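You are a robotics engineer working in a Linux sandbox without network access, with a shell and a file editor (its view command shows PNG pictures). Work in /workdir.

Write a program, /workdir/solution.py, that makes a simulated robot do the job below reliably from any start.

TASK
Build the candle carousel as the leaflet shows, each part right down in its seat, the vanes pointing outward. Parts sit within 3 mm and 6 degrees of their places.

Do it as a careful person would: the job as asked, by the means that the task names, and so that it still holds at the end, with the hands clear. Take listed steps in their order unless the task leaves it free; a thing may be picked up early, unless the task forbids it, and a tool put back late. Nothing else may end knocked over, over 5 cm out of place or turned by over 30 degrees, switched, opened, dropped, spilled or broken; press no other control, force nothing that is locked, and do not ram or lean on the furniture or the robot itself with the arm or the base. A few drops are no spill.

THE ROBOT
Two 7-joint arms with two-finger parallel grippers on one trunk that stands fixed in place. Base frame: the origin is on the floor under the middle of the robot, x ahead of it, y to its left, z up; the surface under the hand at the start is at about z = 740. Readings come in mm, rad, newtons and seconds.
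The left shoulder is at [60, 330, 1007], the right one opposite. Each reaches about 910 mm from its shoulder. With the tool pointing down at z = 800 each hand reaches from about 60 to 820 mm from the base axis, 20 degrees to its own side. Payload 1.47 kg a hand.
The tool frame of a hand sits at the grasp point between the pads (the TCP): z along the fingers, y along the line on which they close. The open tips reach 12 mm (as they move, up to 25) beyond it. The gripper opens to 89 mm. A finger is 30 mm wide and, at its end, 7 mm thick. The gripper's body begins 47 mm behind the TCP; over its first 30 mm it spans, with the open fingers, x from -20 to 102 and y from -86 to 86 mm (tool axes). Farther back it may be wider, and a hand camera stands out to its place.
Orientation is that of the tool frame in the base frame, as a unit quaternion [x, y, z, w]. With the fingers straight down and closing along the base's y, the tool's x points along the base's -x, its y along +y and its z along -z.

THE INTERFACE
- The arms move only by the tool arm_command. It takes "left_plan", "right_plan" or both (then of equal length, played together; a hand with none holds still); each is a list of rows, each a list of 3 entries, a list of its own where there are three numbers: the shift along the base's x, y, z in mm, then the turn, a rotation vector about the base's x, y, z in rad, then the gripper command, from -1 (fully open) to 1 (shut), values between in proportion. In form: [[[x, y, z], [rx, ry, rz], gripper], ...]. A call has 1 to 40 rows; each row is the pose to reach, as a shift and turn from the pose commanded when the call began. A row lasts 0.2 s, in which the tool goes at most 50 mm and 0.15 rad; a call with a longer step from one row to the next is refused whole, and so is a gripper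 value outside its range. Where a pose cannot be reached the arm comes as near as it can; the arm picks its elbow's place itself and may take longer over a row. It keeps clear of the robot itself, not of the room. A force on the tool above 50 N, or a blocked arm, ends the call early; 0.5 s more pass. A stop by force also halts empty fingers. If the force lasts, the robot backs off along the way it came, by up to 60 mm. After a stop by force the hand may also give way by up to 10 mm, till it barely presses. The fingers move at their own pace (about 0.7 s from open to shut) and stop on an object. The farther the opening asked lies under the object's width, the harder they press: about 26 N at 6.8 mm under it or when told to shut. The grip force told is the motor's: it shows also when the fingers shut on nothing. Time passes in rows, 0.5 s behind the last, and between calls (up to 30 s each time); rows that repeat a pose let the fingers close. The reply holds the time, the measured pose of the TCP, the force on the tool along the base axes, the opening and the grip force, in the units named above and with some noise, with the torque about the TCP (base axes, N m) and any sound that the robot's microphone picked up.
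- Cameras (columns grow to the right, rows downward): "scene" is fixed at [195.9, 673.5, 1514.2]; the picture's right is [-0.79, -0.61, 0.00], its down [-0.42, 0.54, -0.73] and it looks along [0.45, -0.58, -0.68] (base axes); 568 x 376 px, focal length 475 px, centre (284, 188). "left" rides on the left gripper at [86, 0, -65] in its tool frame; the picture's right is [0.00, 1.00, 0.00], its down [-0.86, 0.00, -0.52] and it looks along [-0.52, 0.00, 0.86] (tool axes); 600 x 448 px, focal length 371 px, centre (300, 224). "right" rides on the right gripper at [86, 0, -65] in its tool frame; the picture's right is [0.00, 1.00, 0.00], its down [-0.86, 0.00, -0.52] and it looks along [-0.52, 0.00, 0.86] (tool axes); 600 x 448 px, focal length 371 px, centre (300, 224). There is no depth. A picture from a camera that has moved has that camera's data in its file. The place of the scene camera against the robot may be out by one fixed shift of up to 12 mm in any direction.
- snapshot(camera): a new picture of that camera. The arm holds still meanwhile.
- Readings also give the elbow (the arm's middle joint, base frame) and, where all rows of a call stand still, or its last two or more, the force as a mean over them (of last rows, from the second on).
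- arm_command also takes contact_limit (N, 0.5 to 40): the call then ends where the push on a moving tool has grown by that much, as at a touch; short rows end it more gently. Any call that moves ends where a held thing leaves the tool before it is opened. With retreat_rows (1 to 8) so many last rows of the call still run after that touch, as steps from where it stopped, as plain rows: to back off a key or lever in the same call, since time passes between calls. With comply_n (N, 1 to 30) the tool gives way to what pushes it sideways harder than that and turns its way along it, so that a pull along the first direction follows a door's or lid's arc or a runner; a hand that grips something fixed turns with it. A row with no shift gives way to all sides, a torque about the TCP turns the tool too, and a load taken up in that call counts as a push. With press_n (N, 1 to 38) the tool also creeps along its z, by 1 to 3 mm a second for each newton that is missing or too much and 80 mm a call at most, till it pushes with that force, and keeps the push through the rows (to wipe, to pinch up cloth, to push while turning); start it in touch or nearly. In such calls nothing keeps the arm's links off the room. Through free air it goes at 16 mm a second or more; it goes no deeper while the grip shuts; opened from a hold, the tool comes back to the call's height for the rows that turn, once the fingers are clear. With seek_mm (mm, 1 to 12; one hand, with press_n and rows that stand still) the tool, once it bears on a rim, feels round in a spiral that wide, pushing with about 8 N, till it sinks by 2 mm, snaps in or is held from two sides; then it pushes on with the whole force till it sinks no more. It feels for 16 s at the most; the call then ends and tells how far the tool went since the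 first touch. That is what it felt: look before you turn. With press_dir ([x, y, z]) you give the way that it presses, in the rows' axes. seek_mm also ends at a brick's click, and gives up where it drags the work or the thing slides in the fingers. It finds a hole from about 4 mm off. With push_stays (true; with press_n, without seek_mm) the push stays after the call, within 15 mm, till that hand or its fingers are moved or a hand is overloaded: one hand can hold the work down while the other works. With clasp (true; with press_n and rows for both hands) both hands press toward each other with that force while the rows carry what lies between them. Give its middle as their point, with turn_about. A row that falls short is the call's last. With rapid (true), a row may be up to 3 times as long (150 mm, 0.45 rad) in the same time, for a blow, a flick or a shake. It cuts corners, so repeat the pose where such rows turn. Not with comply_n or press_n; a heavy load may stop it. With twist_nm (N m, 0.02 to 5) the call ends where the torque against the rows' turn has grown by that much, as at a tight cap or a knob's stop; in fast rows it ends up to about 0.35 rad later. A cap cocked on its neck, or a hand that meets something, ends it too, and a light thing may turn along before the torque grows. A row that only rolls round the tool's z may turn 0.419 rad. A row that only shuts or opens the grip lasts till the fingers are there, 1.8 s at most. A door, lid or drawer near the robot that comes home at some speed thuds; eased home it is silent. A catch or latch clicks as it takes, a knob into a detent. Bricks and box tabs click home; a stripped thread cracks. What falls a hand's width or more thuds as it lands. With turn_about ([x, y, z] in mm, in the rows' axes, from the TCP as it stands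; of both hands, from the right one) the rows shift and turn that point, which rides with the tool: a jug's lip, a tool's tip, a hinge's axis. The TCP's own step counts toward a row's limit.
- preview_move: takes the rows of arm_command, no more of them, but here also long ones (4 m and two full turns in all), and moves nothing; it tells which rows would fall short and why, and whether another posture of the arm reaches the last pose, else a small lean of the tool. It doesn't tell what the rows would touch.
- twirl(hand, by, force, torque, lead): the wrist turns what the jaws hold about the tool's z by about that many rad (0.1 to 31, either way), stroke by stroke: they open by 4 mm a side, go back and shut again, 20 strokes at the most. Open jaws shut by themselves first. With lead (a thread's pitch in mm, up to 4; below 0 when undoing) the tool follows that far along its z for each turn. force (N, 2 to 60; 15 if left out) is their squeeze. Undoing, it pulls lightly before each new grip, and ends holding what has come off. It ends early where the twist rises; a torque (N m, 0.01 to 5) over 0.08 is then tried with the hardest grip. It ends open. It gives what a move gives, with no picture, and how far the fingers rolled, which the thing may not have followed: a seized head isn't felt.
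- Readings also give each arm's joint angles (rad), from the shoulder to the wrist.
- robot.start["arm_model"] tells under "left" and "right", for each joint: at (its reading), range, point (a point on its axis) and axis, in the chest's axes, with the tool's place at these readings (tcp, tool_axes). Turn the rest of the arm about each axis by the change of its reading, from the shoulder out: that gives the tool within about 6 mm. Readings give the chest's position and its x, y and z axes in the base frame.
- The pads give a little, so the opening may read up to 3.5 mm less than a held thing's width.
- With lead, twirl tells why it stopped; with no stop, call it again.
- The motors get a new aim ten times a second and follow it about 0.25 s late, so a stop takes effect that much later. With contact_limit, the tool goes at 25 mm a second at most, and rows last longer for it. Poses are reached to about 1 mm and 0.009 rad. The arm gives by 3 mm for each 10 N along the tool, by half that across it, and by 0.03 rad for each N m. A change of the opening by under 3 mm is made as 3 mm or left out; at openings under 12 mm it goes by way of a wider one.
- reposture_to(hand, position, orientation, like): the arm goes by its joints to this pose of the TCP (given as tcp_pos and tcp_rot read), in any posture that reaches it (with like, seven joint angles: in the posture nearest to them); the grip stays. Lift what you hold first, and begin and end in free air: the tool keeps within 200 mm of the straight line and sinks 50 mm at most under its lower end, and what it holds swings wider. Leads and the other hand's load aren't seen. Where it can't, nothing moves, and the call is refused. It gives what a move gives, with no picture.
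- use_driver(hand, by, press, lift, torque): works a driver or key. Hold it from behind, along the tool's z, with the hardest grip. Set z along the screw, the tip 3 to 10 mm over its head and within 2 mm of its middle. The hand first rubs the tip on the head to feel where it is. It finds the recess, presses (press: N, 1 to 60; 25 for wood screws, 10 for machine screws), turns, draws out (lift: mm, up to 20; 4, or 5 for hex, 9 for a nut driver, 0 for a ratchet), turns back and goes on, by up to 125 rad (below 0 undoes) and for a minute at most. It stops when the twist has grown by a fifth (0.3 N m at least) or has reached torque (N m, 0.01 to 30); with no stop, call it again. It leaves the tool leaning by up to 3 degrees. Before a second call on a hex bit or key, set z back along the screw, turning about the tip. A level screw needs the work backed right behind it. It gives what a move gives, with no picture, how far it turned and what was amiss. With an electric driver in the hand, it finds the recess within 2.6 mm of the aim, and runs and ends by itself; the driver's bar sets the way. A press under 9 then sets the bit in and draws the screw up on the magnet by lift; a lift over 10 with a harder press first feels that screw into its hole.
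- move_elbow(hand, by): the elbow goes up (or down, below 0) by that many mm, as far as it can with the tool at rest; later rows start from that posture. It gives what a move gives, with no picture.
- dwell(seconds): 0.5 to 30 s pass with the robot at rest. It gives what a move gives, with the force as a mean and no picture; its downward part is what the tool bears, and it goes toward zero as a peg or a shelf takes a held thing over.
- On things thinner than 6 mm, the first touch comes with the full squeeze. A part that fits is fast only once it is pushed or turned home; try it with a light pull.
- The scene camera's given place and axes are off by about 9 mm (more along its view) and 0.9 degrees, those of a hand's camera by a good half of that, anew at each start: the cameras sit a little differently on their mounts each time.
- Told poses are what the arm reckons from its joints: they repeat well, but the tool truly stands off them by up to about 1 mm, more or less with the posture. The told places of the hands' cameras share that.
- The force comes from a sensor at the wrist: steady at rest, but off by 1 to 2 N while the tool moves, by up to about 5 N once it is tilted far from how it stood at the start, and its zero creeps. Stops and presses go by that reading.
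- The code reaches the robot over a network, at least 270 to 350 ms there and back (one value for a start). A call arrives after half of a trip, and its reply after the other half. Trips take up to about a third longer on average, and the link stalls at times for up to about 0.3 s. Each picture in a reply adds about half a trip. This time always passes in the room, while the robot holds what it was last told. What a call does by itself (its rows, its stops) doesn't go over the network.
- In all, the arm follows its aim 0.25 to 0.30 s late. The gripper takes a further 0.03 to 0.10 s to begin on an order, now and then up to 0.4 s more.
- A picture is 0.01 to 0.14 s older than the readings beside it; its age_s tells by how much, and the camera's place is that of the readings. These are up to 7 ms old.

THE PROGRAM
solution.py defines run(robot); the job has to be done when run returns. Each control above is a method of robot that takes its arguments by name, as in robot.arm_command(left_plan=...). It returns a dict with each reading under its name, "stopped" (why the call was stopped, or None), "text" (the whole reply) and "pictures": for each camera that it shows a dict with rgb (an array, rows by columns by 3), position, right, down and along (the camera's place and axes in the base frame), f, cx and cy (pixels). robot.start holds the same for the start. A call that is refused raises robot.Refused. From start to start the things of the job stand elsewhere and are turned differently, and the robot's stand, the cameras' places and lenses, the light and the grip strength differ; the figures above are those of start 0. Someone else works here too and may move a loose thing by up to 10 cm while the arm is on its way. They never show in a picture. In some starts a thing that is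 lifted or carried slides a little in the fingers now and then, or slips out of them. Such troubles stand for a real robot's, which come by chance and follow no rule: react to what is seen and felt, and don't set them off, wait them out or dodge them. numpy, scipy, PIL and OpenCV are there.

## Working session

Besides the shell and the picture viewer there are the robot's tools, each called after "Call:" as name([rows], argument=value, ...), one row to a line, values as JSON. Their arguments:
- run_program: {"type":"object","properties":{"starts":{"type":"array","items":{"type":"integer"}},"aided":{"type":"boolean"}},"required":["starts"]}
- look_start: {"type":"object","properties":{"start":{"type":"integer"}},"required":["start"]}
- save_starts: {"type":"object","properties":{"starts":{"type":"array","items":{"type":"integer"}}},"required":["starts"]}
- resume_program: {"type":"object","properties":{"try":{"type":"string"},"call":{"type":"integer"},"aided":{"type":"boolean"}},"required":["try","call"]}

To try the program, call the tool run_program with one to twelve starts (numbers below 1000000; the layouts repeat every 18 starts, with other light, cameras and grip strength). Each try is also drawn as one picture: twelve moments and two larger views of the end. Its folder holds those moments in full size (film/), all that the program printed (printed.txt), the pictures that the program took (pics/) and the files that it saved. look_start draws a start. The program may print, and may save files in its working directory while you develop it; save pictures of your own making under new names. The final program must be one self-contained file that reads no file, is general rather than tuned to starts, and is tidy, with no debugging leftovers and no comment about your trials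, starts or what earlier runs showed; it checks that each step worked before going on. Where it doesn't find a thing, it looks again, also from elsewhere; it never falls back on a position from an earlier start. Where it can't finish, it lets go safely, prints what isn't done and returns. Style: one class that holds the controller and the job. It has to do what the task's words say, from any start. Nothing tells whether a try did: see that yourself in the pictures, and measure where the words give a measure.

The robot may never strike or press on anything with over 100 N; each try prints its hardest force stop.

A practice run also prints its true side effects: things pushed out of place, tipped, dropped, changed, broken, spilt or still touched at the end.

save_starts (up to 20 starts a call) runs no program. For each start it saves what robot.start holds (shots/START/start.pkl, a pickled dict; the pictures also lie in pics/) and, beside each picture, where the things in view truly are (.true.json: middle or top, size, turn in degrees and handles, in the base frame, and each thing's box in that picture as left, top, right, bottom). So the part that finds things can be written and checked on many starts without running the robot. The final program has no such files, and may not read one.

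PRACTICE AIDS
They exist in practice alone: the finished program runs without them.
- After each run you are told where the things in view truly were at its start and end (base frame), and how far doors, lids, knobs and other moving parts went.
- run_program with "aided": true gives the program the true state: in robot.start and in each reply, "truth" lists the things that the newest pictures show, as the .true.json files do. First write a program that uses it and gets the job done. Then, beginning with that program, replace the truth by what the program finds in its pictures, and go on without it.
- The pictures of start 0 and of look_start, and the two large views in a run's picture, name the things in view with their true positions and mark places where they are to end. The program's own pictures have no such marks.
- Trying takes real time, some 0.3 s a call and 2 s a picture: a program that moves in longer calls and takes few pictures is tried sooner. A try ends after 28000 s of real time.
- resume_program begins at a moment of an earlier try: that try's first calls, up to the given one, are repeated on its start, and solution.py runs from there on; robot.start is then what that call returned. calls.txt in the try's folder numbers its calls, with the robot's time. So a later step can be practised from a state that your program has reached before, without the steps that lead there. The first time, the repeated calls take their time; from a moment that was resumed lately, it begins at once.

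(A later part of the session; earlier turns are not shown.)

```bash
cd /workdir; sed -n 1,400p src/f_job.py
```

```text
# ---------------------------------------------------------------- the job

class CarouselBuilder:
    """Moves the arms, keeps track of the things on the table and builds the carousel."""

    def __init__(self, robot):
        self.robot, self.readings = robot, robot.start
        chest = frame(np.transpose(robot.start["chest axes"]), robot.start["chest position"])
        self.hands = [self.make_hand(name, chest) for name in SIDE]
        self.things, self.table, self.base, self.last_seen = [], None, None, None
        self.floor, self.drawn_in, self.failures = TALLEST, False, Counter()
        self.seats = [SimpleNamespace(kind=kind, on=on, rims=rims, pose=pose, part=None)
                      for kind, on, rims, poses in STEPS for pose in poses]

    def make_hand(self, name, chest):
        hand = thing("hand", None, pieces=[])
        hand.name, hand.side, hand.arm = name, SIDE[name], read_arm(self.robot.start["arm_model"][name], chest)
        hand.camera, hand.white = thing("camera", MOUNT, hand, []), None
        hand.grip, hand.parked, hand.way_out, hand.load, hand.plan = -1.0, False, None, None, None
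        self.read(hand)
        hand.aim = hand.pose
        return hand

    def note(self, *words):
        pass

    # ------------------------------------------------------------ moving

    def read(self, hand):
        position, orientation, angles, hand.opening = (
            self.readings[f"{hand.name}_{key}"] for key in ("tcp_pos", "tcp_rot", "joint angles", "opening"))
        hand.pose, hand.angles = frame(Rotation.from_quat(orientation).as_matrix(), position), np.array(angles)

    def check_load(self, hand):
        if hand.load and hand.opening < min(hand.plan.grasp.width, GRIPS[hand.load.kind].width) - 4.5:
            item, hand.load = hand.load, None
            self.lose(item)
            raise RuntimeError(f"the {item.kind} slipped out of the fingers")

    def follow(self, hand, poses, **options):
        """Takes the tool through the poses, one a row. Returns whether it was stopped on the way."""
        batch = 40 if options else 20
        for first in range(0, len(poses), batch):
            rows = np.array(poses[first:first + batch])
            plan = [[step[:3].tolist(), step[3:].tolist(), hand.grip] for step in gap(hand.aim, rows)]
            self.readings = self.robot.arm_command(**{hand.name + "_plan": plan}, **options)
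            self.read(hand)
            lag, stopped = gap(rows[-1], hand.pose), self.readings["stopped"]
            astray = stopped or norm(lag[:3]) > 9 or norm(lag[3:]) > 0.03
            hand.aim = hand.pose if astray else between(rows[-1], hand.pose, 0.25)
            if astray and "as was asked" not in str(stopped):
                self.note("astray", hand.name, lag, stopped or self.readings["text"][-250:])
            self.check_load(hand)
            if astray:
                return True
        return False

    def line(self, hand, goal, step=30.0, **options):
        way = gap(hand.aim, goal)
        count = int(max(norm(way[:3]) / step, norm(way[3:]) / 0.1)) + 1
        return self.follow(hand, [between(hand.aim, goal, (k + 1) / count) for k in range(count)], **options)

    def set_grip(self, hand, opening):
        hand.grip = float(np.clip(1 - opening / 44.5, -1, 1))
        self.follow(hand, [hand.aim])

    def back_out(self, hand):
        """Leaves a tight spot the way that was planned for it."""
        goal, hand.way_out = hand.way_out, None
        if goal is not None:
            self.line(hand, goal, 10)

    def obstacles(self, *ignored):
        ignored += tuple(hand.load for hand in self.hands)
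        return clouds([item for item in self.things if not any(item is other for other in ignored)])

    def clearance(self, hand, angles, boxes, points):
        """The room that the arm, the gripper and its load have in each posture."""
        poses = forward(hand.arm, angles)[0]
        result = np.minimum(room(poses, boxes, points, self.floor), link_room(hand.arm, angles, points))
        if hand.load:
            result = np.minimum(result, room(poses @ hand.load.pose, part_boxes(hand.load.kind), points, self.floor))
        return result

    def routes(self, hand, goal):
        """Paths in joint angles from here to a goal: straight, or lifted and drawn in at either end."""
        lifts = ((0, 0), (50, 0), (110, 20), (110, 90), (180, 60), (200, 150), (280, 220))
        ends = []
        for pose, angles in ((hand.pose, hand.angles), (forward(hand.arm, goal[None])[0][0], goal)):
            inward = hand.arm.points[0, :2] - pose[:2, 3]
            poses = np.array([shift(*inward / norm(inward) * pull, up) @ pose for up, pull in lifts[1:]])
            raised, reached = inverse(hand.arm, hand.side, poses, np.tile(angles, (len(poses), 1)))
            ends.append([(0, angles)] + [(sum(lift), q) for lift, q, ok in zip(lifts[1:], raised, reached) if ok])
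        for (_, first), (_, second) in sorted(product(*ends), key=lambda pair: pair[0][0] + pair[1][0]):
            corners = [hand.angles, first, second, goal]
            yield np.vstack([np.linspace(a, b, int(abs(b - a).max() / 0.004) + 2) for a, b in zip(corners, corners[1:])])

    def route(self, hand, angles, opening):
        """Tool poses along the shortest path to a posture that keeps clear of all known things."""
        boxes, points = hand_boxes(max(hand.opening, opening), min(hand.opening, opening)), self.obstacles()
        at_ends = self.clearance(hand, np.array([hand.angles, angles]), boxes, points)
        most, best = -9, None
        for path in self.routes(hand, angles):
            poses = forward(hand.arm, path)[0]
            checks = spaced(poses, 14, 0.1)
            away = norm(poses[checks, None, :3, 3] - poses[[0, -1], :3, 3], axis=2)
            needed = np.minimum((at_ends - 1 + away / 8).min(1), 15)
            spare = (self.clearance(hand, path[checks], boxes, points) - needed).min()
            if spare > most:
                most, best = spare, poses
            if spare >= 0:
                break
        if best is None:
            raise RuntimeError("there is no clear way for the arm")
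        return list(best[spaced(best, 42, 0.125)])

    def go(self, hand, goal, angles=None, opening=None):
        """Goes to a pose through free air, and changes to the planned posture if the arm ends in another."""
        if angles is None:
            angles = inverse(hand.arm, hand.side, goal[None])[0][0]
        poses = self.route(hand, angles, opening or hand.opening)[:-1] + [goal]
        if opening:
            hand.grip = float(np.clip(1 - opening / 44.5, -1, 1))
        hand.parked = False
        if self.follow(hand, poses):
            if self.readings["stopped"]:
                raise RuntimeError("the arm was stopped on its way")
            self.follow(hand, self.route(hand, angles, hand.opening)[:-1] + [goal])
        elbows = forward(hand.arm, np.array([hand.angles, angles]))[2][:, 3]
        miss = norm(gap(goal, hand.pose)[:3])
        if miss < 60 and (miss > 3 or norm(elbows[0] - elbows[1]) > 60 or abs(hand.angles - angles).max() > 0.9):
            self.note("reposture", hand.name, miss, norm(elbows[0] - elbows[1]), hand.angles - angles)
            with suppress(self.robot.Refused):
                self.readings = self.robot.reposture_to(hand=hand.name, position=goal[:3, 3].tolist(), like=angles.tolist(),
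                                                        orientation=Rotation.from_matrix(goal[:3, :3]).as_quat().tolist())
                self.read(hand)
                hand.aim = between(goal, hand.pose, 0.5)
                self.check_load(hand)
        if norm(gap(goal, hand.pose)[:3]) > 8:
            raise RuntimeError("the arm fell short of its goal")

    def park(self, hand):
        if not hand.parked:
            self.go(hand, shift(340, 460 * hand.side, 1090) @ turn("z", 100 * hand.side) @ DOWN)
            hand.parked = True

    def travel(self, hand, goal, angles=None, opening=None):
        """Goes to a pose with the other arm out of the way."""
        for other in self.hands:
            if other is not hand:
                self.park(other)
        self.go(hand, goal, angles, opening)

    def assess(self, hand, ways, boxes, points):
        """Costs of ways (each a row of tool poses), infinite where one is out of reach or blocked; and their first postures."""
        wrists = (ways @ shift(z=-247))[..., :3, 3]
        shoulders = np.array([other.arm.points[0, :2] for other in self.hands])
        usable = ((hand.side * ways[..., 1, 3] > -240) & (wrists[..., 0] > 175) & (wrists[..., 2] > TABLE + 70)
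                  & (norm(wrists[..., None, :2] - shoulders, axis=-1).min(-1) > 195)).all(1)
        angles = np.zeros(ways.shape[:2] + (7,))
        if usable.any():
            solved, reached = inverse(hand.arm, hand.side, ways[usable].reshape(-1, 4, 4))
            angles[usable] = solved.reshape(-1, ways.shape[1], 7)
            usable[usable] = reached.reshape(-1, ways.shape[1]).all(1)
        usable &= np.ptp(angles, axis=1).max(1) < 1.0
        costs = np.where(usable, awkwardness(angles).max(1), np.inf)
        for k in np.flatnonzero(usable):
            free = room(ways[k], boxes, points).min() if room(ways[k], boxes, points[:0], self.floor).min() > 0 else -np.inf
            free = min(free, link_room(hand.arm, angles[k], points).min()) if free > -SQUEEZE else free
            costs[k] += max(8 - free, 0) ** 2 / 16 + RISKY * (free < 0) if free > -SQUEEZE else np.inf
        return costs, angles[:, 0]

    # ------------------------------------------------------------ looking

    def snap(self, hand):
        picture = self.robot.snapshot(camera=hand.name)["pictures"][hand.name]
        rgb = picture["rgb"].astype(np.float32)
        if hand.white is None:
            hand.white = np.median(rgb[(rgb.min(2) > 70) & (np.ptp(rgb, axis=2) < 0.17 * rgb.max(2))], 0)
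        axes = Rotation.from_matrix(np.c_[picture["right"], picture["down"], picture["along"]]).as_matrix()
        return SimpleNamespace(hand=hand, tool=frame(axes @ MOUNT[:3, :3].T, hand.pose[:3, 3]), layers={},
                               image=cv2.GaussianBlur(rgb, (0, 0), 0.6) * (TABLE_GREY / hand.white),
                               fingers=thing("fingers", np.eye(4), hand, fingers(hand.opening)))

    def view_from(self, hand, poses, opening=None):
        """Takes a picture from the best of some tool poses. Returns a list, which is empty if none of them will do."""
        points = self.obstacles()
        costs, angles = self.assess(hand, poses[:, None], hand_boxes(max(hand.opening, opening or 0) + 20, 0), points)
        if hand.load:
            costs[room(poses @ hand.load.pose, part_boxes(hand.load.kind), points, self.floor) < 15] = np.inf
        best = np.argmin(costs + 0.5 * norm(angles - hand.angles, axis=1))
        if np.isinf(costs[best]):
            return []
        self.travel(hand, poses[best], angles[best], opening)
        return [self.snap(hand)]

    def look_at(self, hand, point, distance, spins, opening=None, pitches=(-15, 0, 20, 40)):
        back = shift(*-distance * np.array([-0.42, 0, 0.91]) - MOUNT[:3, 3])
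        poses = [shift(*point) @ turn("z", spin) @ DOWN @ turn("y", pitch) @ back for spin in spins for pitch in pitches]
        return self.view_from(hand, np.array(poses), opening)

    def look_around(self, hand, point, distance, openings=(None,) * 3, **options):
        """Pictures of a point from three sides."""
        bearing = np.degrees(np.arctan2(*(point - hand.arm.points[0])[1::-1]))
        return [view for spin, opening in zip((260, 150, 50), openings) for view in self.look_at(
            hand, point, distance, bearing + hand.side * spin + np.array([-25, 0, 25]), opening, **options)]

    def sweep(self, hand, stations):
        return [view for x, y, yaw, pitch in stations for view in self.view_from(hand, np.array(
            [shift(x - back, y * hand.side, 1065) @ turn("z", yaw * hand.side) @ DOWN @ turn("y", pitch) for back in (0, 30)]), 89)]

    def survey(self):
        """Looks the table over, measures how the cameras sit on the hands and finds all things."""
        views = []
        for stations in STATIONS:
            for hand in self.hands:
                own = self.sweep(hand, stations)
                fit(own, [freedom(hand.camera, 8, 1)], ["fingers"], [], (40, 20, 8))
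                views += own
            self.table = table_top(views)
            found = guesses(views, "base", shift(), 90, {}, self.table)
            if found:
                break
        else:
            raise RuntimeError("the base wasn't found")
        self.base = thing("base", found[0][1])
        for hand in self.hands[::-1]:
            views += self.look_around(hand, self.base.pose[:3, 3] + (0, 0, 22), 320, (12, 34, 18))
        self.calibrate(views, (14, 8, 4))
        self.things = discover(views, {"base": 1}, [], self.table)
        if not self.things:
            raise RuntimeError("the base wasn't found")
        self.base = self.things[0]
        self.complete(views)
        self.calibrate(views, (4, 2, 2))
        self.complete(views)
        if self.missing(PARTS | FIXTURES):
            self.complete(views + [view for hand in self.hands for view in self.sweep(hand, STATIONS[1])])
        self.floor = TABLE

    def calibrate(self, views, widths):
        free = [freedom(hand.camera, 8, 1) for hand in self.hands] + [freedom(self.base, (10, 10, 0), (0, 0, 5))]
        traces = fit(views, free, ["fingers", self.base], self.things, widths)
        self.note("calibration", support(traces, self.base), [gap(MOUNT, hand.camera.pose) for hand in self.hands])

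    def missing(self, counts):
        lacking = {kind: count - sum(item.kind == kind for item in self.things) for kind, count in counts.items()}
        return {kind: count for kind, count in lacking.items() if count > 0}

    def complete(self, views):
        for counts in (PARTS, FIXTURES):
            self.things += discover(views, self.missing(counts), self.things, self.table)
        self.note("missing", self.missing(PARTS | FIXTURES))

    def lose(self, item):
        self.things = [other for other in self.things if other is not item]
        self.last_seen = np.r_[centre(item)[:2], TABLE + 10]

    def search(self):
        """Looks for the parts whose places aren't known: first where one was last seen, then all over the table."""
        views = []
        for stations in (None, *STATIONS):
            if stations:
                views += [view for hand in self.hands for view in self.sweep(hand, stations)]
            elif self.last_seen is not None:
                views += self.look_around(self.hands[int(self.last_seen[1] < 0)], self.last_seen, 340, (89,) * 3)
            if views:
                self.things += discover(views, self.missing(PARTS), self.things, self.table, fallen=True)
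            self.note("SEARCH", self.missing(PARTS), self.things[-1].kind, gap(np.eye(4), located(self.things[-1])))
            if not self.missing(PARTS):
                break
        self.last_seen = None

    def loose(self, kind):
        return [item for item in self.things if item.kind == kind and item.parent is None]

    def assembly(self):
        return [item for item in self.things if lineage(item)[-1] is self.base]

    def measure_assembly(self, views, widths=(8, 4, 2)):
        """Fits the base and what is built on it to the pictures. Returns whether it was found there."""
        self.base.pose = shift(z=TABLE - self.base.pose[2, 3]) @ self.base.pose
        built, free = self.assembly(), [freedom(self.base, (2, 2, 0.4), (0, 0, 1))]
        for seat in self.seats:
            if seat.part and seat.kind in PLAY:
                seat.part.pose = frame(upright(seat.part.pose)[:3, :3], seat.pose[:3, 3])
                free.append(freedom(seat.part, *PLAY[seat.kind]))
        shares = np.array([support(traces, item) for traces in [fit(views, free, built, self.things, widths)] for item in built])
        self.note("assembly", shares[:, 0] @ shares[:, 1] / max(shares[:, 1].sum(), 1), int(shares[:, 1].sum()),
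                  *[gap(f.pivot @ f.rest, f.item.pose) for f in free if f.item.kind in ("base", "hub")])
        return shares[:, 0] @ shares[:, 1] >= 0.35 * shares[:, 1].sum()

    def find_base_again(self, hand):
        """Looks for the base from high up after it has been moved."""
        self.note("BASE LOST")
        self.back_out(hand)
        lowest = min(hand.pose[2, 3] - 25, *clouds([hand.load] if hand.load else [])[:, 2])
        self.line(hand, shift(z=max(TALLEST + 10 - lowest, 0)) @ hand.aim, 15)
        self.floor = TALLEST
        try:
            views = self.look_around(hand, self.base.pose[:3, 3] + (0, 0, 22), 450)
        finally:
            self.floor = TABLE
        built = self.assembly()
        others = [item for item in self.things if item.parent is None and item is not self.base]
        for item in discover(views, {"base": 1}, others, self.table) if views else []:
            self.base.pose = upright(item.pose) @ turn("z", 180 * (item.pose[:3, 0] @ built[0].pose[:3, 0] < 0))
        if not views or not self.measure_assembly(views, (14, 7, 3, 2)):
            raise RuntimeError("the base wasn't found again")

    def measure_load(self, hand, views, keep=False, plain=False):
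        """Fits the held part to the pictures, both as it was held and as if it had slid. Returns whether it has slid."""
        item = hand.load
        start, axis, fits = item.pose, item.pose[:3, 2], []
        pivot = shift(z=tip(hand.opening) - 10) @ turn("y", np.degrees(np.arctan2(-axis[0], -axis[2])))
        spin = 3 if item.kind in ("turntable", "hub") else 0.3
        for shifts, wide in (((0.4, 0.3, 0.05), plain), ((2, 0.3, 2), True)):
            item.pose = start
            free = freedom(item, shifts, (0.3, 2.5 if wide else 1, spin), pivot)
            share, length = support(fit(views, [free], [item], self.things, (16,) * wide + (8, 4, 2)), item)
            fits.append((share, length, item.pose))
        self.note("load", item.kind, *[x for share, length, pose in fits for x in (share, length, gap(inv(pivot) @ start, inv(pivot) @ pose))])
        slid = fits[1][0] * min(fits[1][1], fits[0][1]) > (fits[0][0] + 0.1) * fits[0][1]
        share, length, pose = fits[int(slid)]
        item.pose = start if keep else pose
        if plain and item.kind == "spindle":
            align_tip(views[-1], item, pivot)
            self.note("tip", gap(pose, item.pose))
        if share < 0.3 and length > 30:
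            raise RuntimeError(f"the {item.kind} lies askew in the fingers")
        return slid

    def show_load(self, hand):
        """Measures the held part against the bare table, where its far end shows clearly."""
        end = (inv(hand.camera.pose) @ hand.load.pose)[:3, 3]
        pixels = project(end) + np.vstack([circle(12, 6), circle(30, 12)])
        others, poses = [item for item in self.things if item is not hand.load], []
        for x, y, z in product(range(-180, 181, 45), range(-225, 226, 45), (0, 60)):
            view = SimpleNamespace(hand=hand, tool=shift(x, y, z) @ hand.aim)
            eye, aim = apply(located(hand.camera, view), np.array([0 * end, end]))
            behind = eye + (aim - eye) * (eye[2] - TABLE) / max(eye[2] - aim[2], 1)
            if on_table(self.table, behind, 30) and not first_hits(view, others, pixels)[2].any():
                poses.append(view.tool)
        for view in self.view_from(hand, np.array(poses)) if poses else []:
            self.measure_load(hand, [view], plain=True)

    def measure_seated(self, seat, views):
        """How well a part shows in its seat, in how many points, and the pose in which it fits the pictures best."""
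        item = seat.part
        start = item.pose
        free = freedom(item, (0.4, 0.4, 3), (3, 3, 2) if seat.kind in ("vane", "hub") else (1, 1, 1))
        share, length = support(fit(views, [free], [item], self.things, (10, 5, 2)), item)
        measured, item.pose = item.pose, start
        self.note("SEATED", seat.kind, share, length, gap(start, measured))
        return share, length, measured

    # ------------------------------------------------------------ planning

    def carrier(self, seat):
        return next(item for item in self.assembly() if item.kind == seat.on)

    def seat_pose(self, seat):
        return located(self.carrier(seat)) @ seat.pose

    def empty_cups(self):
        return [self.seat_pose(seat) for seat in self.seats if seat.kind == "candle" and not seat.part]

    def assess_visits(self, hand, goals, option, *ignored):
        """Costs of going to each goal along the fingers, to take a part there or leave it, and of lifting from there."""
        ways = np.stack([goals @ shift(z=-back) for back in (HOVER, 50, 25, 0)] + [shift(z=LIFT) @ goals], 1)
        return self.assess(hand, ways, hand_boxes(option.width + option.play, option.width), self.obstacles(*ignored))

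    def assess_seat(self, hand, seat, held, *ignored):
        """Costs of putting a part into a seat in each of its spins, with the tool at this pose in the part's frame."""
        grip = GRIPS[seat.kind]
        goals = np.array([self.seat_pose(seat) @ turn("z", spin) @ held for spin in grip.spins])
        ways = np.stack([shift(z=hover_height(seat) * share) @ goals for share in (1, 0.6, 0.3, 0)]
                        + [goals @ shift(z=-back) for back in (30, RETREAT)], 1)
        points, mouth = self.obstacles(*ignored), (self.seat_pose(seat) @ shift(z=seat.rims[0] + 20))[:3, 3]
        costs, angles = self.assess(hand, ways, hand_boxes(grip.width + 6, grip.width), points)
        points = points[points[:, 2] > mouth[2] - 8]
        for k in np.flatnonzero(costs < np.inf):
            costs[k] += 4 * (distance(points, (ways[k, 2] @ MOUNT)[:3, 3], mouth) < 6)
        return costs, angles

    def cheapest(self, item, options, onward):
        """The cheapest hand and grasp for a part, given a function that tells the costs of where it may go then."""
        best = SimpleNamespace(cost=np.inf)
        for option, hand in product(options, self.hands):
            cost = option.cost + (hand.side * centre(item)[1] < 0) + self.failures[item.kind, hand.name, round(option.cost)]
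            if cost < best.cost - 0.3 and norm(centre(item)[:2] - hand.arm.points[0, :2]) < 900:
                poses = np.array([turn("z", spin) @ option.pose for spin in option.spins])
                picks, starts = self.assess_visits(hand, item.pose @ poses, option, item)
                if cost + picks.min() < best.cost:
                    places, ends = onward(hand, option)
                    totals = cost + picks[:, None] + places + 0.12 * (
                        norm(starts[:, None] - ends, axis=2) + norm(starts - hand.angles, axis=1)[:, None])
                    k, end = np.unravel_index(totals.argmin(), totals.shape)
```

```bash
cd /workdir; sed -n 401,800p src/f_job.py; cat dev/wrap.py
```

```text
                    if totals[k, end] < best.cost:
                        best = SimpleNamespace(cost=totals[k, end], hand=hand, item=item, grasp=option, held=poses[k],
                                               angles=starts[k], end=end, origin=item.pose)
        return best

    def plan_seating(self, items, seats):
        """A plan to put one of the parts into one of the seats: the first that is cheap enough, or else the cheapest."""
        best = SimpleNamespace(cost=np.inf)
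        for seat, item in product(seats, items):
            options = [option for option in grasps(item) if option.fit_for_seat]
            plan = self.cheapest(item, options, lambda hand, option: self.assess_seat(hand, seat, option.pose, item))
            plan.seat = seat
            best = min(best, plan, key=lambda other: other.cost)
            if best.cost < DEAR:
                break
        return best

    def free_places(self, item, rest, height=0.0):
        """Poses of a part on the table with room round it, those that both hands reach first. The rest tells how it leans."""
        points, own = self.obstacles(item)[::5, :2], apply(rest, cloud(item.kind))
        level = shift(*-apply(rest, middle(item.kind)[None])[0, :2], TABLE + height - own[:, 2].min()) @ rest
        spots = [np.array(spot, float) for spot in product(range(400, 701, 30), range(-540, 541, 30))]
        spots = np.array([spot for spot in spots if on_table(self.table, spot, 75)])
        clear = np.array([min(norm(points - spot, axis=1).min() - np.ptp(cloud(item.kind), axis=0).max() / 2, 50) for spot in spots])
        chosen = []
        for k in np.argsort(norm(spots - (480, 0), axis=1) + 150 * (abs(spots[:, 1]) > 230) - 6 * clear):
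            if clear[k] > 10 and len(chosen) < 5 and all(norm(spots[k] - spot) > 90 for spot in chosen):
                chosen.append(spots[k])
        return [np.array([shift(*spot) @ turn("z", yaw) @ level for yaw in range(0, 360, 45)]) for spot in chosen]

    def relay_places(self, item):
        """Where a part may be put to take it anew: rows of poses that differ in their heading."""
        as_it_lies = self.free_places(item, item.pose) if item.pose[2, 2] < 0.9 or item.kind not in RODS else []
        if overturned(item):
            # Let go flat, or with its blade's tip on the table, a vane settles the usual way up.
            usual = RESTS["vane"][-1][0]
            turned = [poses[2:7] for poses in as_it_lies]
            return self.free_places(item, usual, 5) + self.free_places(item, turn("y", 65) @ usual, 2) + turned
        if item.kind == "tree":
            # A tree stands safely on an empty candle cup, with its peg inside.
            return [np.array([cup @ shift(z=2) @ turn("z", yaw) for yaw in ROUND]) for cup in self.empty_cups()] + as_it_lies
        return (self.free_places(item, shift()) if item.kind == "candle" else []) + as_it_lies

    def plan_relay(self, item, seats):
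        """A plan to move a part that can't go straight into a seat to a place from which it can."""
        options, start, tumbling = grasps(item), item.pose, overturned(item)
        for targets in self.relay_places(item):
            onward = [0] if tumbling else []
            for item.pose in [] if tumbling else targets[:1] if item.kind in RODS and targets[0, 2, 2] > 0.9 else targets:
                onward.append(self.plan_seating([item], seats[:1]).cost)
            item.pose = start

            def put_down(hand, option):
                costs, angles = self.assess_visits(hand, targets @ option.pose, option, item)
                return costs + onward, angles
            plan = self.cheapest(item, options, put_down) if min(onward) < 16 else None
            if plan and plan.cost < np.inf:
                plan.target, plan.tumbling = targets[plan.end] @ plan.grasp.pose @ inv(plan.held), tumbling
                return plan
        return None

    def plan_drag(self, goals, move, option, *dragged):
        """The hand, the goal and the posture over it that suit best to take hold of things and shift them."""
        least, best = np.inf, (None, None, None)
        for hand in self.hands:
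            costs, angles = self.assess_visits(hand, goals, option)
            costs += self.assess_visits(hand, move @ goals, option, *dragged)[0]
            if costs.min() < least:
                least, best = costs.min(), (hand, goals[costs.argmin()], angles[costs.argmin()])
        return best

    # ------------------------------------------------------------ handling

    def refit(self, item, views, widths):
        """Fits a loose part to the pictures. Returns whether the last of them shows it."""
        lying = item.kind == "vane" or item.pose[2, 2] < 0.95
        lean = 2.5 if lying else 0.7 * (item.kind == "spindle")
        free = freedom(item, (4, 4, 0.3 * lying), (lean, lean, 5))
        fit(views, [free], [item], self.things, widths)
        fitted = item.pose
        share, length = support(fit(views[-1:], [freedom(item, 0.7, 0.7)], [item], self.things, (5, 2)), item)
        self.note("refit", item.kind, round(share, 2), length, gap(free.pivot @ free.rest, fitted), gap(fitted, item.pose)[:3])
        item.pose = fitted
        if share < 0.3 and length > 15:
            self.lose(item)
            raise RuntimeError(f"the {item.kind} has been moved")

    def pick(self, plan):
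        hand, item, option = plan.hand, plan.item, plan.grasp
        hand.plan = plan
        self.travel(hand, item.pose @ plan.held @ shift(z=-HOVER), plan.angles, option.width + option.play)
        views = [self.snap(hand)]
        self.refit(item, views, (14, 7, 3, 2))
        hand.way_out = hand.aim
        for back, step in ((22, 12), (0, 4)):
            if self.line(hand, item.pose @ plan.held @ shift(z=-back), step, contact_limit=4):
                raise RuntimeError(f"the fingers met something beside the {item.kind}")
            views.append(self.snap(hand))
            self.refit(item, views, (7, 3, 2))
        standing = inv(hand.pose) @ item.pose
        self.set_grip(hand, 0)
        self.note("gripped", item.kind, hand.opening, gap(inv(plan.held), standing))
        if not min(option.width, GRIPS[item.kind].width) - 3.5 < hand.opening < option.width + (2 if option.fit_for_seat else 6):
            self.set_grip(hand, option.width + option.play)
            self.lose(item)
            raise RuntimeError(f"the grip on the {item.kind} isn't right")
        # The pads centre the part and turn it flat to them; within their plane it stays as it stood.
        pads = shift(z=tip(option.width) - 8)
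        offset = gap(np.eye(4), inv(pads) @ standing @ plan.held @ pads) * (1, 0, 1, 0, 1, 0)
        plan.origin = item.pose
        item.pose, item.parent, hand.load = pads @ screw(offset) @ inv(plan.held @ pads), hand, item
        hand.way_out = shift(z=LIFT) @ hand.aim
        self.back_out(hand)

    def release(self, hand, pose, parent=None, play=6):
        item, hand.load = hand.load, None
        item.pose, item.parent = pose, parent
        self.set_grip(hand, max(hand.opening, hand.plan.grasp.width) + play)
        hand.way_out = hand.aim @ shift(z=-RETREAT)

    def set_down(self, hand, target, tumbling=False):
        """Leaves the held part at a pose. One that then tumbles has to be looked for."""
        item, goal = hand.load, target @ inv(hand.load.pose)
        self.travel(hand, shift(z=LIFT) @ goal)
        hand.way_out = hand.aim
        if not self.line(hand, shift(z=12) @ goal, 5, contact_limit=3):
            self.line(hand, shift(z=-2) @ goal, 1.5, contact_limit=2.5)
        self.release(hand, target, play=16 if tumbling else 6)
        if tumbling:
            self.lose(item)
        self.back_out(hand)

    def over(self, hand, seat, height, aside=shift()):
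        """The tool pose that holds the part so high over its seat."""
        return self.seat_pose(seat) @ aside @ shift(z=height) @ hand.plan.spin @ inv(hand.load.pose)

    def offset(self, hand, seat):
        """Where the held part is, seen from its seat."""
        return (inv(self.seat_pose(seat)) @ located(hand.load))[:3, 3]

    def hover(self, hand, seat):
        """Brings the held part over its seat and measures both. Returns the picture."""
        for _ in range(3):
            costs, angles = self.assess_seat(hand, seat, inv(hand.load.pose))
            if np.isinf(costs.min()):
                costs, angles = self.assess_seat(hand, seat, hand.plan.held)
            k = np.argmin(costs + 0.12 * norm(angles - hand.angles, axis=1))
            if np.isinf(costs[k]):
                raise RuntimeError(f"the {seat.kind}'s seat can't be reached")
            hand.plan.spin = turn("z", GRIPS[seat.kind].spins[k])
            self.travel(hand, self.over(hand, seat, hover_height(seat)), angles[k])
            if seat.kind == "spindle":
                self.show_load(hand)
                self.travel(hand, self.over(hand, seat, hover_height(seat)), angles[k])
            views = [self.snap(hand)]
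            slid = self.measure_load(hand, views, keep=seat.kind == "spindle")
            if not self.measure_assembly(views, (14, 7, 3, 2)):
                self.find_base_again(hand)
            elif not (slid and seat.kind == "spindle"):
                return views
        raise RuntimeError(f"the {seat.kind} and its seat can't be measured")

    def enter(self, hand, seat, rim):
        """Feels for the hole at one of a seat's rims. Returns the offset from the seat's axis at which the part went in."""
        sight = (inv(self.seat_pose(seat)) @ located(hand.camera))[:3, 3] - self.offset(hand, seat)
        along = sight[:2] / norm(sight[:2])
        lean = 0 if rim == seat.rims[0] else 1 / (seat.rims[0] - rim)
        for k, (ahead, across) in enumerate(FEELING):
            x, y = ahead * along + across * along[::-1] * (-1, 1)
            aside = screw(np.array([x, y, rim, lean * y, -lean * x, 0])) @ shift(z=-rim)
            self.line(hand, self.over(hand, seat, rim + 3, aside), 2, **({} if k else {"contact_limit": 4}))
            above = self.offset(hand, seat)
            self.line(hand, self.over(hand, seat, rim - 6, aside), 1, contact_limit=6)
            height = self.offset(hand, seat)[2] - rim
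            self.note("try", seat.kind, (ahead, across), above - (x, y, rim + 3), self.offset(hand, seat) - (x, y, rim))
            if height < -4:
                return aside
            if height > 0.8:
                # The part hangs lower than it seemed, which means farther along the line of sight.
                hand.load.pose = hand.load.pose @ shift(*-hand.plan.spin[:3, :3].T @ sight * height / sight[2])
            self.line(hand, shift(z=3 - min(height, 0)) @ hand.aim, 3)
        return None

    def insert(self, hand, seat, views):
        """Lowers the held part through the rims of its seat. Returns whether it has gone down to the bottom."""
        spindle, aside = seat.kind == "spindle", shift()
        hand.way_out = hand.aim
        for rim in seat.rims:
            first = rim == seat.rims[0]
            self.line(hand, self.over(hand, seat, rim + (6 if first else 30), aside), 5, contact_limit=6)
            views = views[:1] + [self.snap(hand)]
            if self.measure_load(hand, views[1:], keep=spindle) and spindle and first:
                return False
            if not self.measure_assembly(views[1:] + views[:1]):
                return False
            aside = self.enter(hand, seat, rim)
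            if aside is None:
                return False
        for limit in (3, 7, 14):
            self.line(hand, self.over(hand, seat, -4, aside), 1.2, contact_limit=limit)
            self.note("DOWN", seat.kind, self.offset(hand, seat))
            if self.offset(hand, seat)[2] < 1.5:
                break
        found = self.measure_assembly([self.snap(hand)])
        offset = self.offset(hand, seat)
        return found and norm(offset[:2]) < 5 and offset[2] < min(seat.rims[-1] - 3, 8)

    def place(self, hand, seat):
        """Puts the held part into a seat and checks that it sits right down in it."""
        for _ in range(3):
            if self.insert(hand, seat, self.hover(hand, seat)):
                break
            self.note("AGAIN", seat.kind)
            self.back_out(hand)
            self.show_load(hand)
        else:
            raise RuntimeError(f"the {seat.kind} doesn't go into its seat")
        seat.part = hand.load
        self.release(hand, seat.pose @ hand.plan.spin, self.carrier(seat))
        views = [self.snap(hand)]
        self.back_out(hand)
        views.append(self.snap(hand))
        self.measure_assembly(views)
        self.check_seat(seat, views)

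    def check_seat(self, seat, views):
        """Counts a part as loose again if the pictures show it standing proud of its seat, or as lost if it's gone."""
        share, length, measured = self.measure_seated(seat, views)
        gone, proud = share < 0.2, measured[2, 3] - seat.pose[2, 3] > (4.5 if seat.kind == "vane" else 3.3) and share > 0.5
        if length > 40 and (gone or proud) and not any(item.parent is seat.part for item in self.things):
            item, seat.part = seat.part, None
            item.pose, item.parent = located(item.parent) @ measured, None
            if gone:
                self.lose(item)
            raise RuntimeError(f"a {seat.kind} isn't right down in its seat")

    def draw_base_in(self, towards):
        """Slides the base a little nearer to a shoulder, by an empty candle cup. Returns whether there was room for it."""
        built = self.assembly()
        others = self.obstacles(*built)
        others = others[others[:, 2] < TABLE + 50, :2] - self.base.pose[:2, 3]
        moves = sorted(np.vstack([circle(44, 24), circle(30, 24)]), key=lambda move: norm(self.base.pose[:2, 3] + move - towards))
        moves = [move for move in moves if move[0] < -20 and norm(others - move, axis=1).min() > 121]
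        if not moves or not self.empty_cups():
            return False
        move, option = shift(*moves[0]), grasp(0, None, 23, 7, ROUND)
        cup = max(self.empty_cups(), key=lambda pose: pose[:2, 3] @ moves[0])
        goals = np.array([cup @ shift(z=-33) @ turn("z", spin) @ other.pose for other in square_grasps("candle")[:7] for spin in ROUND])
        hand, goal, angles = self.plan_drag(goals, move, option, *built)
        if hand is None:
            return False
        self.note("DRAG", hand.name, 0, moves[0])
        held = inv(self.base.pose) @ goal
        self.travel(hand, goal @ shift(z=-HOVER), angles, 30)
        if not self.measure_assembly([self.snap(hand)], (14, 7, 3, 2)):
            self.find_base_again(hand)
            return True
        hand.way_out = hand.aim
        if self.line(hand, self.base.pose @ held, 5, contact_limit=4):
            raise RuntimeError("the fingers met something beside the cup")
        self.set_grip(hand, 0)
        before, self.drawn_in = hand.pose[:2, 3], True
        self.line(hand, move @ hand.aim, 3, contact_limit=15)
        self.base.pose = shift(*hand.pose[:2, 3] - before) @ self.base.pose
        self.set_grip(hand, 30)
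        hand.way_out = hand.aim @ shift(z=-HOVER)
        self.back_out(hand)
        if not self.measure_assembly([self.snap(hand)], (24, 12, 6, 3, 2)):
            self.find_base_again(hand)
        return True

    def slide_clear(self, item):
        """Slides a part that lies too near other things into the open, with the fingertips pressed on it."""
        points, own = self.obstacles(item), clouds([item])
        near = KDTree(points[points[:, 2] < own[:, 2].max() + 20, :2])
        moves = [move for move in circle(45, 24) if on_table(self.table, own[:, :2] + move, 10).all()]
        gaps = np.array([[near.query(own[::3, :2] + share * move)[0].min() for share in (0.3, 0.6, 1)] for move in moves])
        if not moves or own[:, 2].max() > TABLE + 30 and item.pose[2, 2] > 0.9:
            raise RuntimeError(f"no {item.kind} can be reached and put in")
        move = shift(*moves[np.argmax(gaps.min(1) + np.minimum(gaps[:, -1], 35) - 0.1 * norm(own.mean(0)[:2] + moves - (520, 0), axis=1))])
        top = own.mean(0)
        top[2] = own[norm(own[:, :2] - top[:2], axis=1) < 18, 2].max() + 2
        for pitch in (0, 20, -20, 40):
            fingertips = DOWN @ turn("y", pitch) @ shift(13 * np.sign(pitch), 0, -tip(0))
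            goals = np.array([shift(*top) @ turn("z", spin) @ fingertips for spin in ROUND])
            hand, goal, angles = self.plan_drag(goals, move, grasp(0, None, 0, 0, ROUND), item)
            if hand:
                break
        else:
            raise RuntimeError(f"the {item.kind} can't be reached")
        self.note("SLIDE", item.kind, hand.name, move[:2, 3], top)
        self.travel(hand, goal @ shift(z=-HOVER), angles, 20)
        held = inv(item.pose) @ goal
        self.refit(item, [self.snap(hand)], (14, 7, 3, 2))
        self.set_grip(hand, 0)
        hand.way_out = hand.aim
        self.line(hand, item.pose @ held @ shift(z=-8), 8, contact_limit=3)
        if self.line(hand, shift(z=TABLE + 2 - top[2]) @ item.pose @ held, 4, contact_limit=3):
            self.line(hand, move @ hand.aim, 2, press_n=4, press_dir=[0, 0, -1])
            hand.aim, hand.way_out = hand.pose, hand.pose @ shift(z=-HOVER)
        self.lose(item)
        self.back_out(hand)

    # ------------------------------------------------------------ building

    def put_in(self, kind):
        """Gets one more part of this kind into its seat, or at least prepares the way for that."""
        if not self.loose(kind) or self.last_seen is not None:
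            self.search()
        items = sorted(self.loose(kind), key=lambda item: centre(item)[0] - 20 * centre(item)[2])
        if not items:
            raise RuntimeError(f"a {kind} can't be found")
        seats = [seat for seat in self.seats if seat.kind == kind and not seat.part]
        if kind != "vane":
            seats = [max(seats, key=lambda seat: self.seat_pose(seat)[0, 3])]
        plan = self.plan_seating(items, seats)
        shoulder = self.hands[int(centre(items[0])[1] < 0)].arm.points[0, :2]
        if kind == "candle" and plan.cost > 6 and not self.drawn_in and self.base.pose[0, 3] > 580 and self.draw_base_in(shoulder):
            return
        for item in items if plan.cost > (DEAR if kind == "candle" else RISKY) else []:
            relay = self.plan_relay(item, seats)
            if relay and relay.cost < plan.cost:
                self.note("RELAY", kind, relay.hand.name, round(relay.cost, 1), relay.target[:3, 3])
                self.carry_out(relay, lambda: self.set_down(relay.hand, relay.target, relay.tumbling))
                return
        if plan.cost < np.inf:
            self.note("PLAN", kind, plan.hand.name, round(plan.cost, 1), "pitch", round(np.degrees(np.arcsin(0.9999 * plan.held[2, 0]))))
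            self.carry_out(plan, lambda: self.place(plan.hand, plan.seat))
        elif items[0].pose[2, 2] < 0.9 or self.base.pose[0, 3] < 560 or not self.draw_base_in(shoulder):
            self.slide_clear(items[0])

    def carry_out(self, plan, put):
        """Picks a part and puts it somewhere. A hand and grasp that fail count as dearer from then on."""
        key = plan.item.kind, plan.hand.name, round(plan.grasp.cost)
        self.failures[key] += 1
        self.pick(plan)
        put()
        self.failures.clear()

    def let_go(self):
        """Leaves tight spots and puts down what a hand holds: where it came from, or on a free place."""
        for hand in self.hands:
            self.back_out(hand)
            if hand.load:
                self.set_down(hand, hand.plan.origin)

    def inspect(self):
        """Looks at the finished carousel from several sides and checks every seat."""
        point = self.base.pose[:3, 3] + (0, 0, 100)
        views = [view for hand in self.hands[::-1] for view in self.look_around(hand, point, 340, (89,) * 3, pitches=(-30, -15, 0))]
        self.measure_assembly(views)
        for seat in self.seats[::-1]:
            self.check_seat(seat, views)

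    def build(self):
        """Works through the leaflet's steps, and has another go where something goes wrong."""
        setbacks = {}
        while True:
            kind = next((seat.kind for seat in self.seats if not seat.part), None)
            filled = sum(seat.part is not None for seat in self.seats)
            setbacks[filled] = setbacks.get(filled, -1) + 1
            if setbacks[filled] > 9:
                return
            try:
                self.let_go()
                if kind is None:
                    return self.inspect()
                self.put_in(kind)
            except (RuntimeError, self.robot.Refused) as trouble:
                self.note("TROUBLE", trouble)
                print("Setback:", trouble)

    def run(self):
        for step in (self.survey, self.build, self.let_go, *(partial(self.park, hand) for hand in self.hands)):
            try:
                if self.base or step != self.build:
                    step()
            except (RuntimeError, self.robot.Refused) as trouble:
                self.note("TROUBLE", trouble)
                print("Stopped:", trouble)
        undone = [seat.kind for seat in self.seats if not seat.part]
        print("Not in their seats: " + ", ".join(undone) if undone else "The carousel is built.")


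def run(robot):
    CarouselBuilder(robot).run()


# ---------------------------------------------------------------- development wrapper
import pickle, time, traceback
np.set_printoptions(precision=2, suppress=True, linewidth=220)


DROP = dict.fromkeys(PARTS, 0.35)


class Dev(CarouselBuilder):
    def __init__(self, robot):
        self.log = open("log.txt", "w", buffering=1)
        self.count, self.t0 = 0, time.time()
        super().__init__(robot)
        rng = np.random.default_rng(int(robot.start["pictures"]["scene"]["rgb"].sum()))
        self.drops = {kind: rng.choice(["lift", "lift", "carry"]) for kind in PARTS if rng.random() < DROP.get(kind, 0)}
        self.note("drops", self.drops)

    def note(self, *words):
        def short(w):
            if isinstance(w, (float, np.floating)):
                return "%.2f" % w
            if isinstance(w, (tuple, list)):
                return "(" + " ".join(short(x) for x in w) + ")"
            if isinstance(w, np.ndarray) and w.shape == (6,):
                return str(np.r_[w[:3], np.degrees(w[3:])])
            return str(w)
        print("%.0f/%.0f p%d" % (self.readings["time"], time.time() - self.t0, self.count) + " c%d" % self.robot.calls, *map(short, words), file=self.log)

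    def snap(self, hand):
        view = super().snap(hand)
        self.count += 1
        view.number = self.count
        index = {id(item): k for k, item in enumerate(self.things)}
        pickle.dump(dict(hand=hand.name, tool=view.tool, image=np.clip(view.image, 0, 255).astype(np.uint8), opening=hand.opening,
                         camera=hand.camera.pose, truth=self.truth(), time=self.readings["time"],
                         things=[(t.kind, located(t), any(t is h.load for h in self.hands)) for t in self.things]), open("v%03d.pkl" % self.count, "wb"))
        for t in self.truth() or []:
            kind = t["name"].split()[-1]
            mine = [centre(item) for item in self.things if item.kind == kind]
            if mine and kind in PARTS or kind == "base" and mine:
                off = min((np.array(t["centre"]) - c for c in mine), key=norm)
                if norm(off) > (7.5 if kind == "vane" else 2.2):
                    self.note("   TRUTH", kind, t["centre"], "off", off, "tilt", t["tilt"])
        return view

    def pick(self, plan):
        super().pick(plan)
        hand, kind = plan.hand, plan.item.kind
        drop = self.drops.pop(kind, None)
        if drop is not None:
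            if drop == "carry" and hasattr(plan, "seat"):
                self.floor, keep = TABLE, hand.aim
                self.line(hand, shift(z=40) @ hand.aim, 10)
                way = self.seat_pose(plan.seat)[:2, 3] - hand.aim[:2, 3]
                goal = shift(*way / norm(way) * 50) @ hand.aim
                if room((goal @ hand.load.pose)[None], part_boxes(kind), self.obstacles())[0] > 3:
                    self.line(hand, goal, 10)
            self.note("TEST DROP", kind, drop, centre(plan.item))
            hand.grip = 1 - (hand.opening + 8) / 44.5
            self.robot.arm_command(**{hand.name + "_plan": [[[0, 0, 0], [0, 0, 0], hand.grip]]})
            self.set_grip(hand, 0)

    def truth(self):
        return getattr(self.robot, "last_truth", None)


class Proxy:
    def __init__(self, robot):
        self.robot, self.start, self.Refused, self.calls = robot, robot.start, robot.Refused, 0
        self.record = open("calls.pkl", "wb")

    def __getattr__(self, name):
        if name == "last_truth":
        method = getattr(self.robot, name)

        def call(**arguments):
            self.calls += 1
            reply = method(**arguments)
            if name == "snapshot":
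                self.last_truth = reply.get("truth")
            pickle.dump((self.calls, name, {k: v for k, v in reply.items() if k != "pictures"}), self.record)
            self.record.flush()
            return reply
        return call


def run(robot):
    job = Dev(Proxy(robot))
    try:
        job.run()
    except Exception:
        job.note(traceback.format_exc())
        print(traceback.format_exc()[-300:])
```

```bash
cd /workdir/tmp; cat p10.py; cat p1.py; cat ed.py
```

```text
"""random layouts: python p10.py seed.."""
from p2 import *
def scatter(seed):
    rng=np.random.default_rng(seed)
    while True:
        d=DIRS[rng.integers(len(DIRS))]; J=world(d)
        if not J.missing(PARTS|FIXTURES): break
    J.table=table_top(load(d)[0][:12]); o=[t for t in J.things if t.kind=='pillar rack'][0].pose[:2,3]
    racks=sorted([t for t in J.things if t.kind=='vane rack'],key=lambda t:t.pose[0,3])
    racked=[t for t in J.things if t.kind=='vane' and t.pose[2,2]>0.9]
    keep=[t for t in J.things if t.kind in FIXTURES or t.kind in('pillar','spindle','candle')]
    n=rng.choice([1,1,2,3]); slots=[shift(r.pose[0,3],r.pose[1,3]+dy,TABLE)@RESTS['vane'][0][0] for r in racks for dy in(-70,0,70)]
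    vanes=[thing('vane',slots[k]) for k in rng.permutation(6)[n:]]
    J.things=keep+vanes
    def put(kind,rest,lo,hi,gapmin):
        P=clouds(J.things); P=P[P[:,2]<790]; K=KDTree(P[:,:2])
        K2=KDTree(clouds([t for t in J.things if t.kind not in('tree rack','vane rack')]+[thing('tree',shift(-999,0,0))])[:,:2])
        for _ in range(3000):
            t=thing(kind,shift(*o+rng.uniform(lo,hi),TABLE)@turn('z',rng.uniform(0,360))@shift(*-middle(kind)[:2])@rest); c=clouds([t])[:,:2]
            small=kind in('tree','vane')
            if K.query(c)[0].min()>(2.5 if small else gapmin) and K2.query(c)[0].min()>gapmin and on_table(J.table,c,8).all() and not any(depth_in(b,np.c_[c,np.full(len(c),745)]).max()>0 for b in J.things if b.kind=='base'):
                J.things.append(t); return t
    J.base=put('base',shift(),(-170,-275),(0,-225),19)
    if J.base is None or J.base.pose[0,3]>675: return scatter(seed+1000)
    J.things.remove(J.base); J.things.insert(0,J.base)
    for kind in('beam','turntable','hub','tree','tree','tree'): put(kind,shift(),(-290,-200),(155,260),20)
    for _ in range(n): put('vane',RESTS['vane'][rng.integers(1,3)][0],(-290,-600),(130,-260),15)
    return J
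if __name__=='__main__':
  for seed in map(int,sys.argv[1:]):
    J=scatter(seed); out=[]; t0=time.time(); o=[t for t in J.things if t.kind=='pillar rack'][0].pose[:2,3]
    def carry(plan,put):
        item=plan.item
        if hasattr(plan,'target'): out.append('R%s:%.0f'%(item.kind[:2],plan.cost)); item.pose=plan.target; return
        if plan.cost>12: out.append(f"{item.kind[:2]}-{plan.hand.name[0]}{pitch(plan.held):.0f}:{plan.cost:.0f}")
        item.parent=J.carrier(plan.seat); item.pose=plan.seat.pose; plan.seat.part=item
    class Drag(Exception): pass
    def note(*w):
        if w[0]=='DRAG': out.append('DRAG'); J.base.pose=shift(*w[3])@J.base.pose; J.drawn_in=True; raise Drag()
        if w[0]=='SLIDE':
            it=min(J.loose(w[1]),key=lambda t:norm(centre(t)[:2]-w[4][:2])); out.append('SLIDE%s%s'%(w[1],centre(it)[:2].round())); it.pose=shift(*w[3])@it.pose; raise Drag()
    J.carry_out=carry; J.note=note
    for _ in range(32):
        seat=next((s for s in J.seats if not s.part),None)
        if not seat: break
        try: J.put_in(seat.kind)
        except Drag: pass
        except RuntimeError as e:
            item=J.loose(seat.kind)[0]; out.append('FAIL-%s%s'%(seat.kind,centre(item)[:2].round())); item.parent=J.carrier(seat); item.pose=seat.pose; seat.part=item
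    print(seed,o.round(),J.base.pose[:2,3].round(),'%.0fs'%(time.time()-t0),*out,flush=True)
from p2 import *
def snap_rest(t):
    if t.kind=='vane':
        e=Rotation.from_matrix(t.pose[:3,:3]).as_euler('ZYX',degrees=True)
        r=min((r for r,_ in RESTS['vane']),key=lambda r:abs(np.degrees(np.arctan2(r[2,1],r[2,2]))-e[2]))
        t.pose=shift(*t.pose[:2,3],TABLE)@turn('z',e[0])@r
for d in [DIRS[int(a)] for a in sys.argv[1:]]:
    J=world(d); out=[]; t0=time.time()
    J.table=table_top(load(d)[0][:12])
    for t in J.things: snap_rest(t)
    def carry(plan,put):
        item=plan.item
        if hasattr(plan,'target'): out.append('RELAY%s:%.0f'%(plan.target[:2,3].round(),plan.cost)); item.pose=plan.target; return
        out.append(f"{item.kind[:2]}-{plan.hand.name[0]}{pitch(plan.held):.0f}{'f' if item.kind=='vane' and plan.held[1,1]<0 else ''}:{plan.cost:.0f}")
        item.parent=J.carrier(plan.seat); item.pose=plan.seat.pose; plan.seat.part=item
    class Drag(Exception): pass
    def note(*w):
        if w[0]=='DRAG':
            out.append('DRAG%s:%.0f%s'%(w[1][0],w[2],w[3].round())); J.base.pose=shift(*w[3])@J.base.pose; J.drawn_in=True; raise Drag()
    J.carry_out=carry; J.note=note
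    for _ in range(30):
        seat=next((s for s in J.seats if not s.part),None)
        if not seat: break
        if not J.loose(seat.kind): seat.part=thing('candle',shift()); out.append('none'); continue
        try: J.put_in(seat.kind)
        except Drag: pass
        except RuntimeError as e:
            out.append('FAIL'); item=J.loose(seat.kind)[0]; item.parent=J.carrier(seat); item.pose=seat.pose; seat.part=item
    print(int(d[-2:])%18,J.base.pose[:2,3].round(),'%.0fs'%(time.time()-t0),*out,flush=True)
def sub(path,*pairs):
    p='/workdir/src/'+path if '/' not in path else path; s=open(p).read()
    for a,b in zip(pairs[::2],pairs[1::2]):
        assert s.count(a)==1,(s.count(a),a)
        s=s.replace(a,b)
    open(p,'w').write(s)
```

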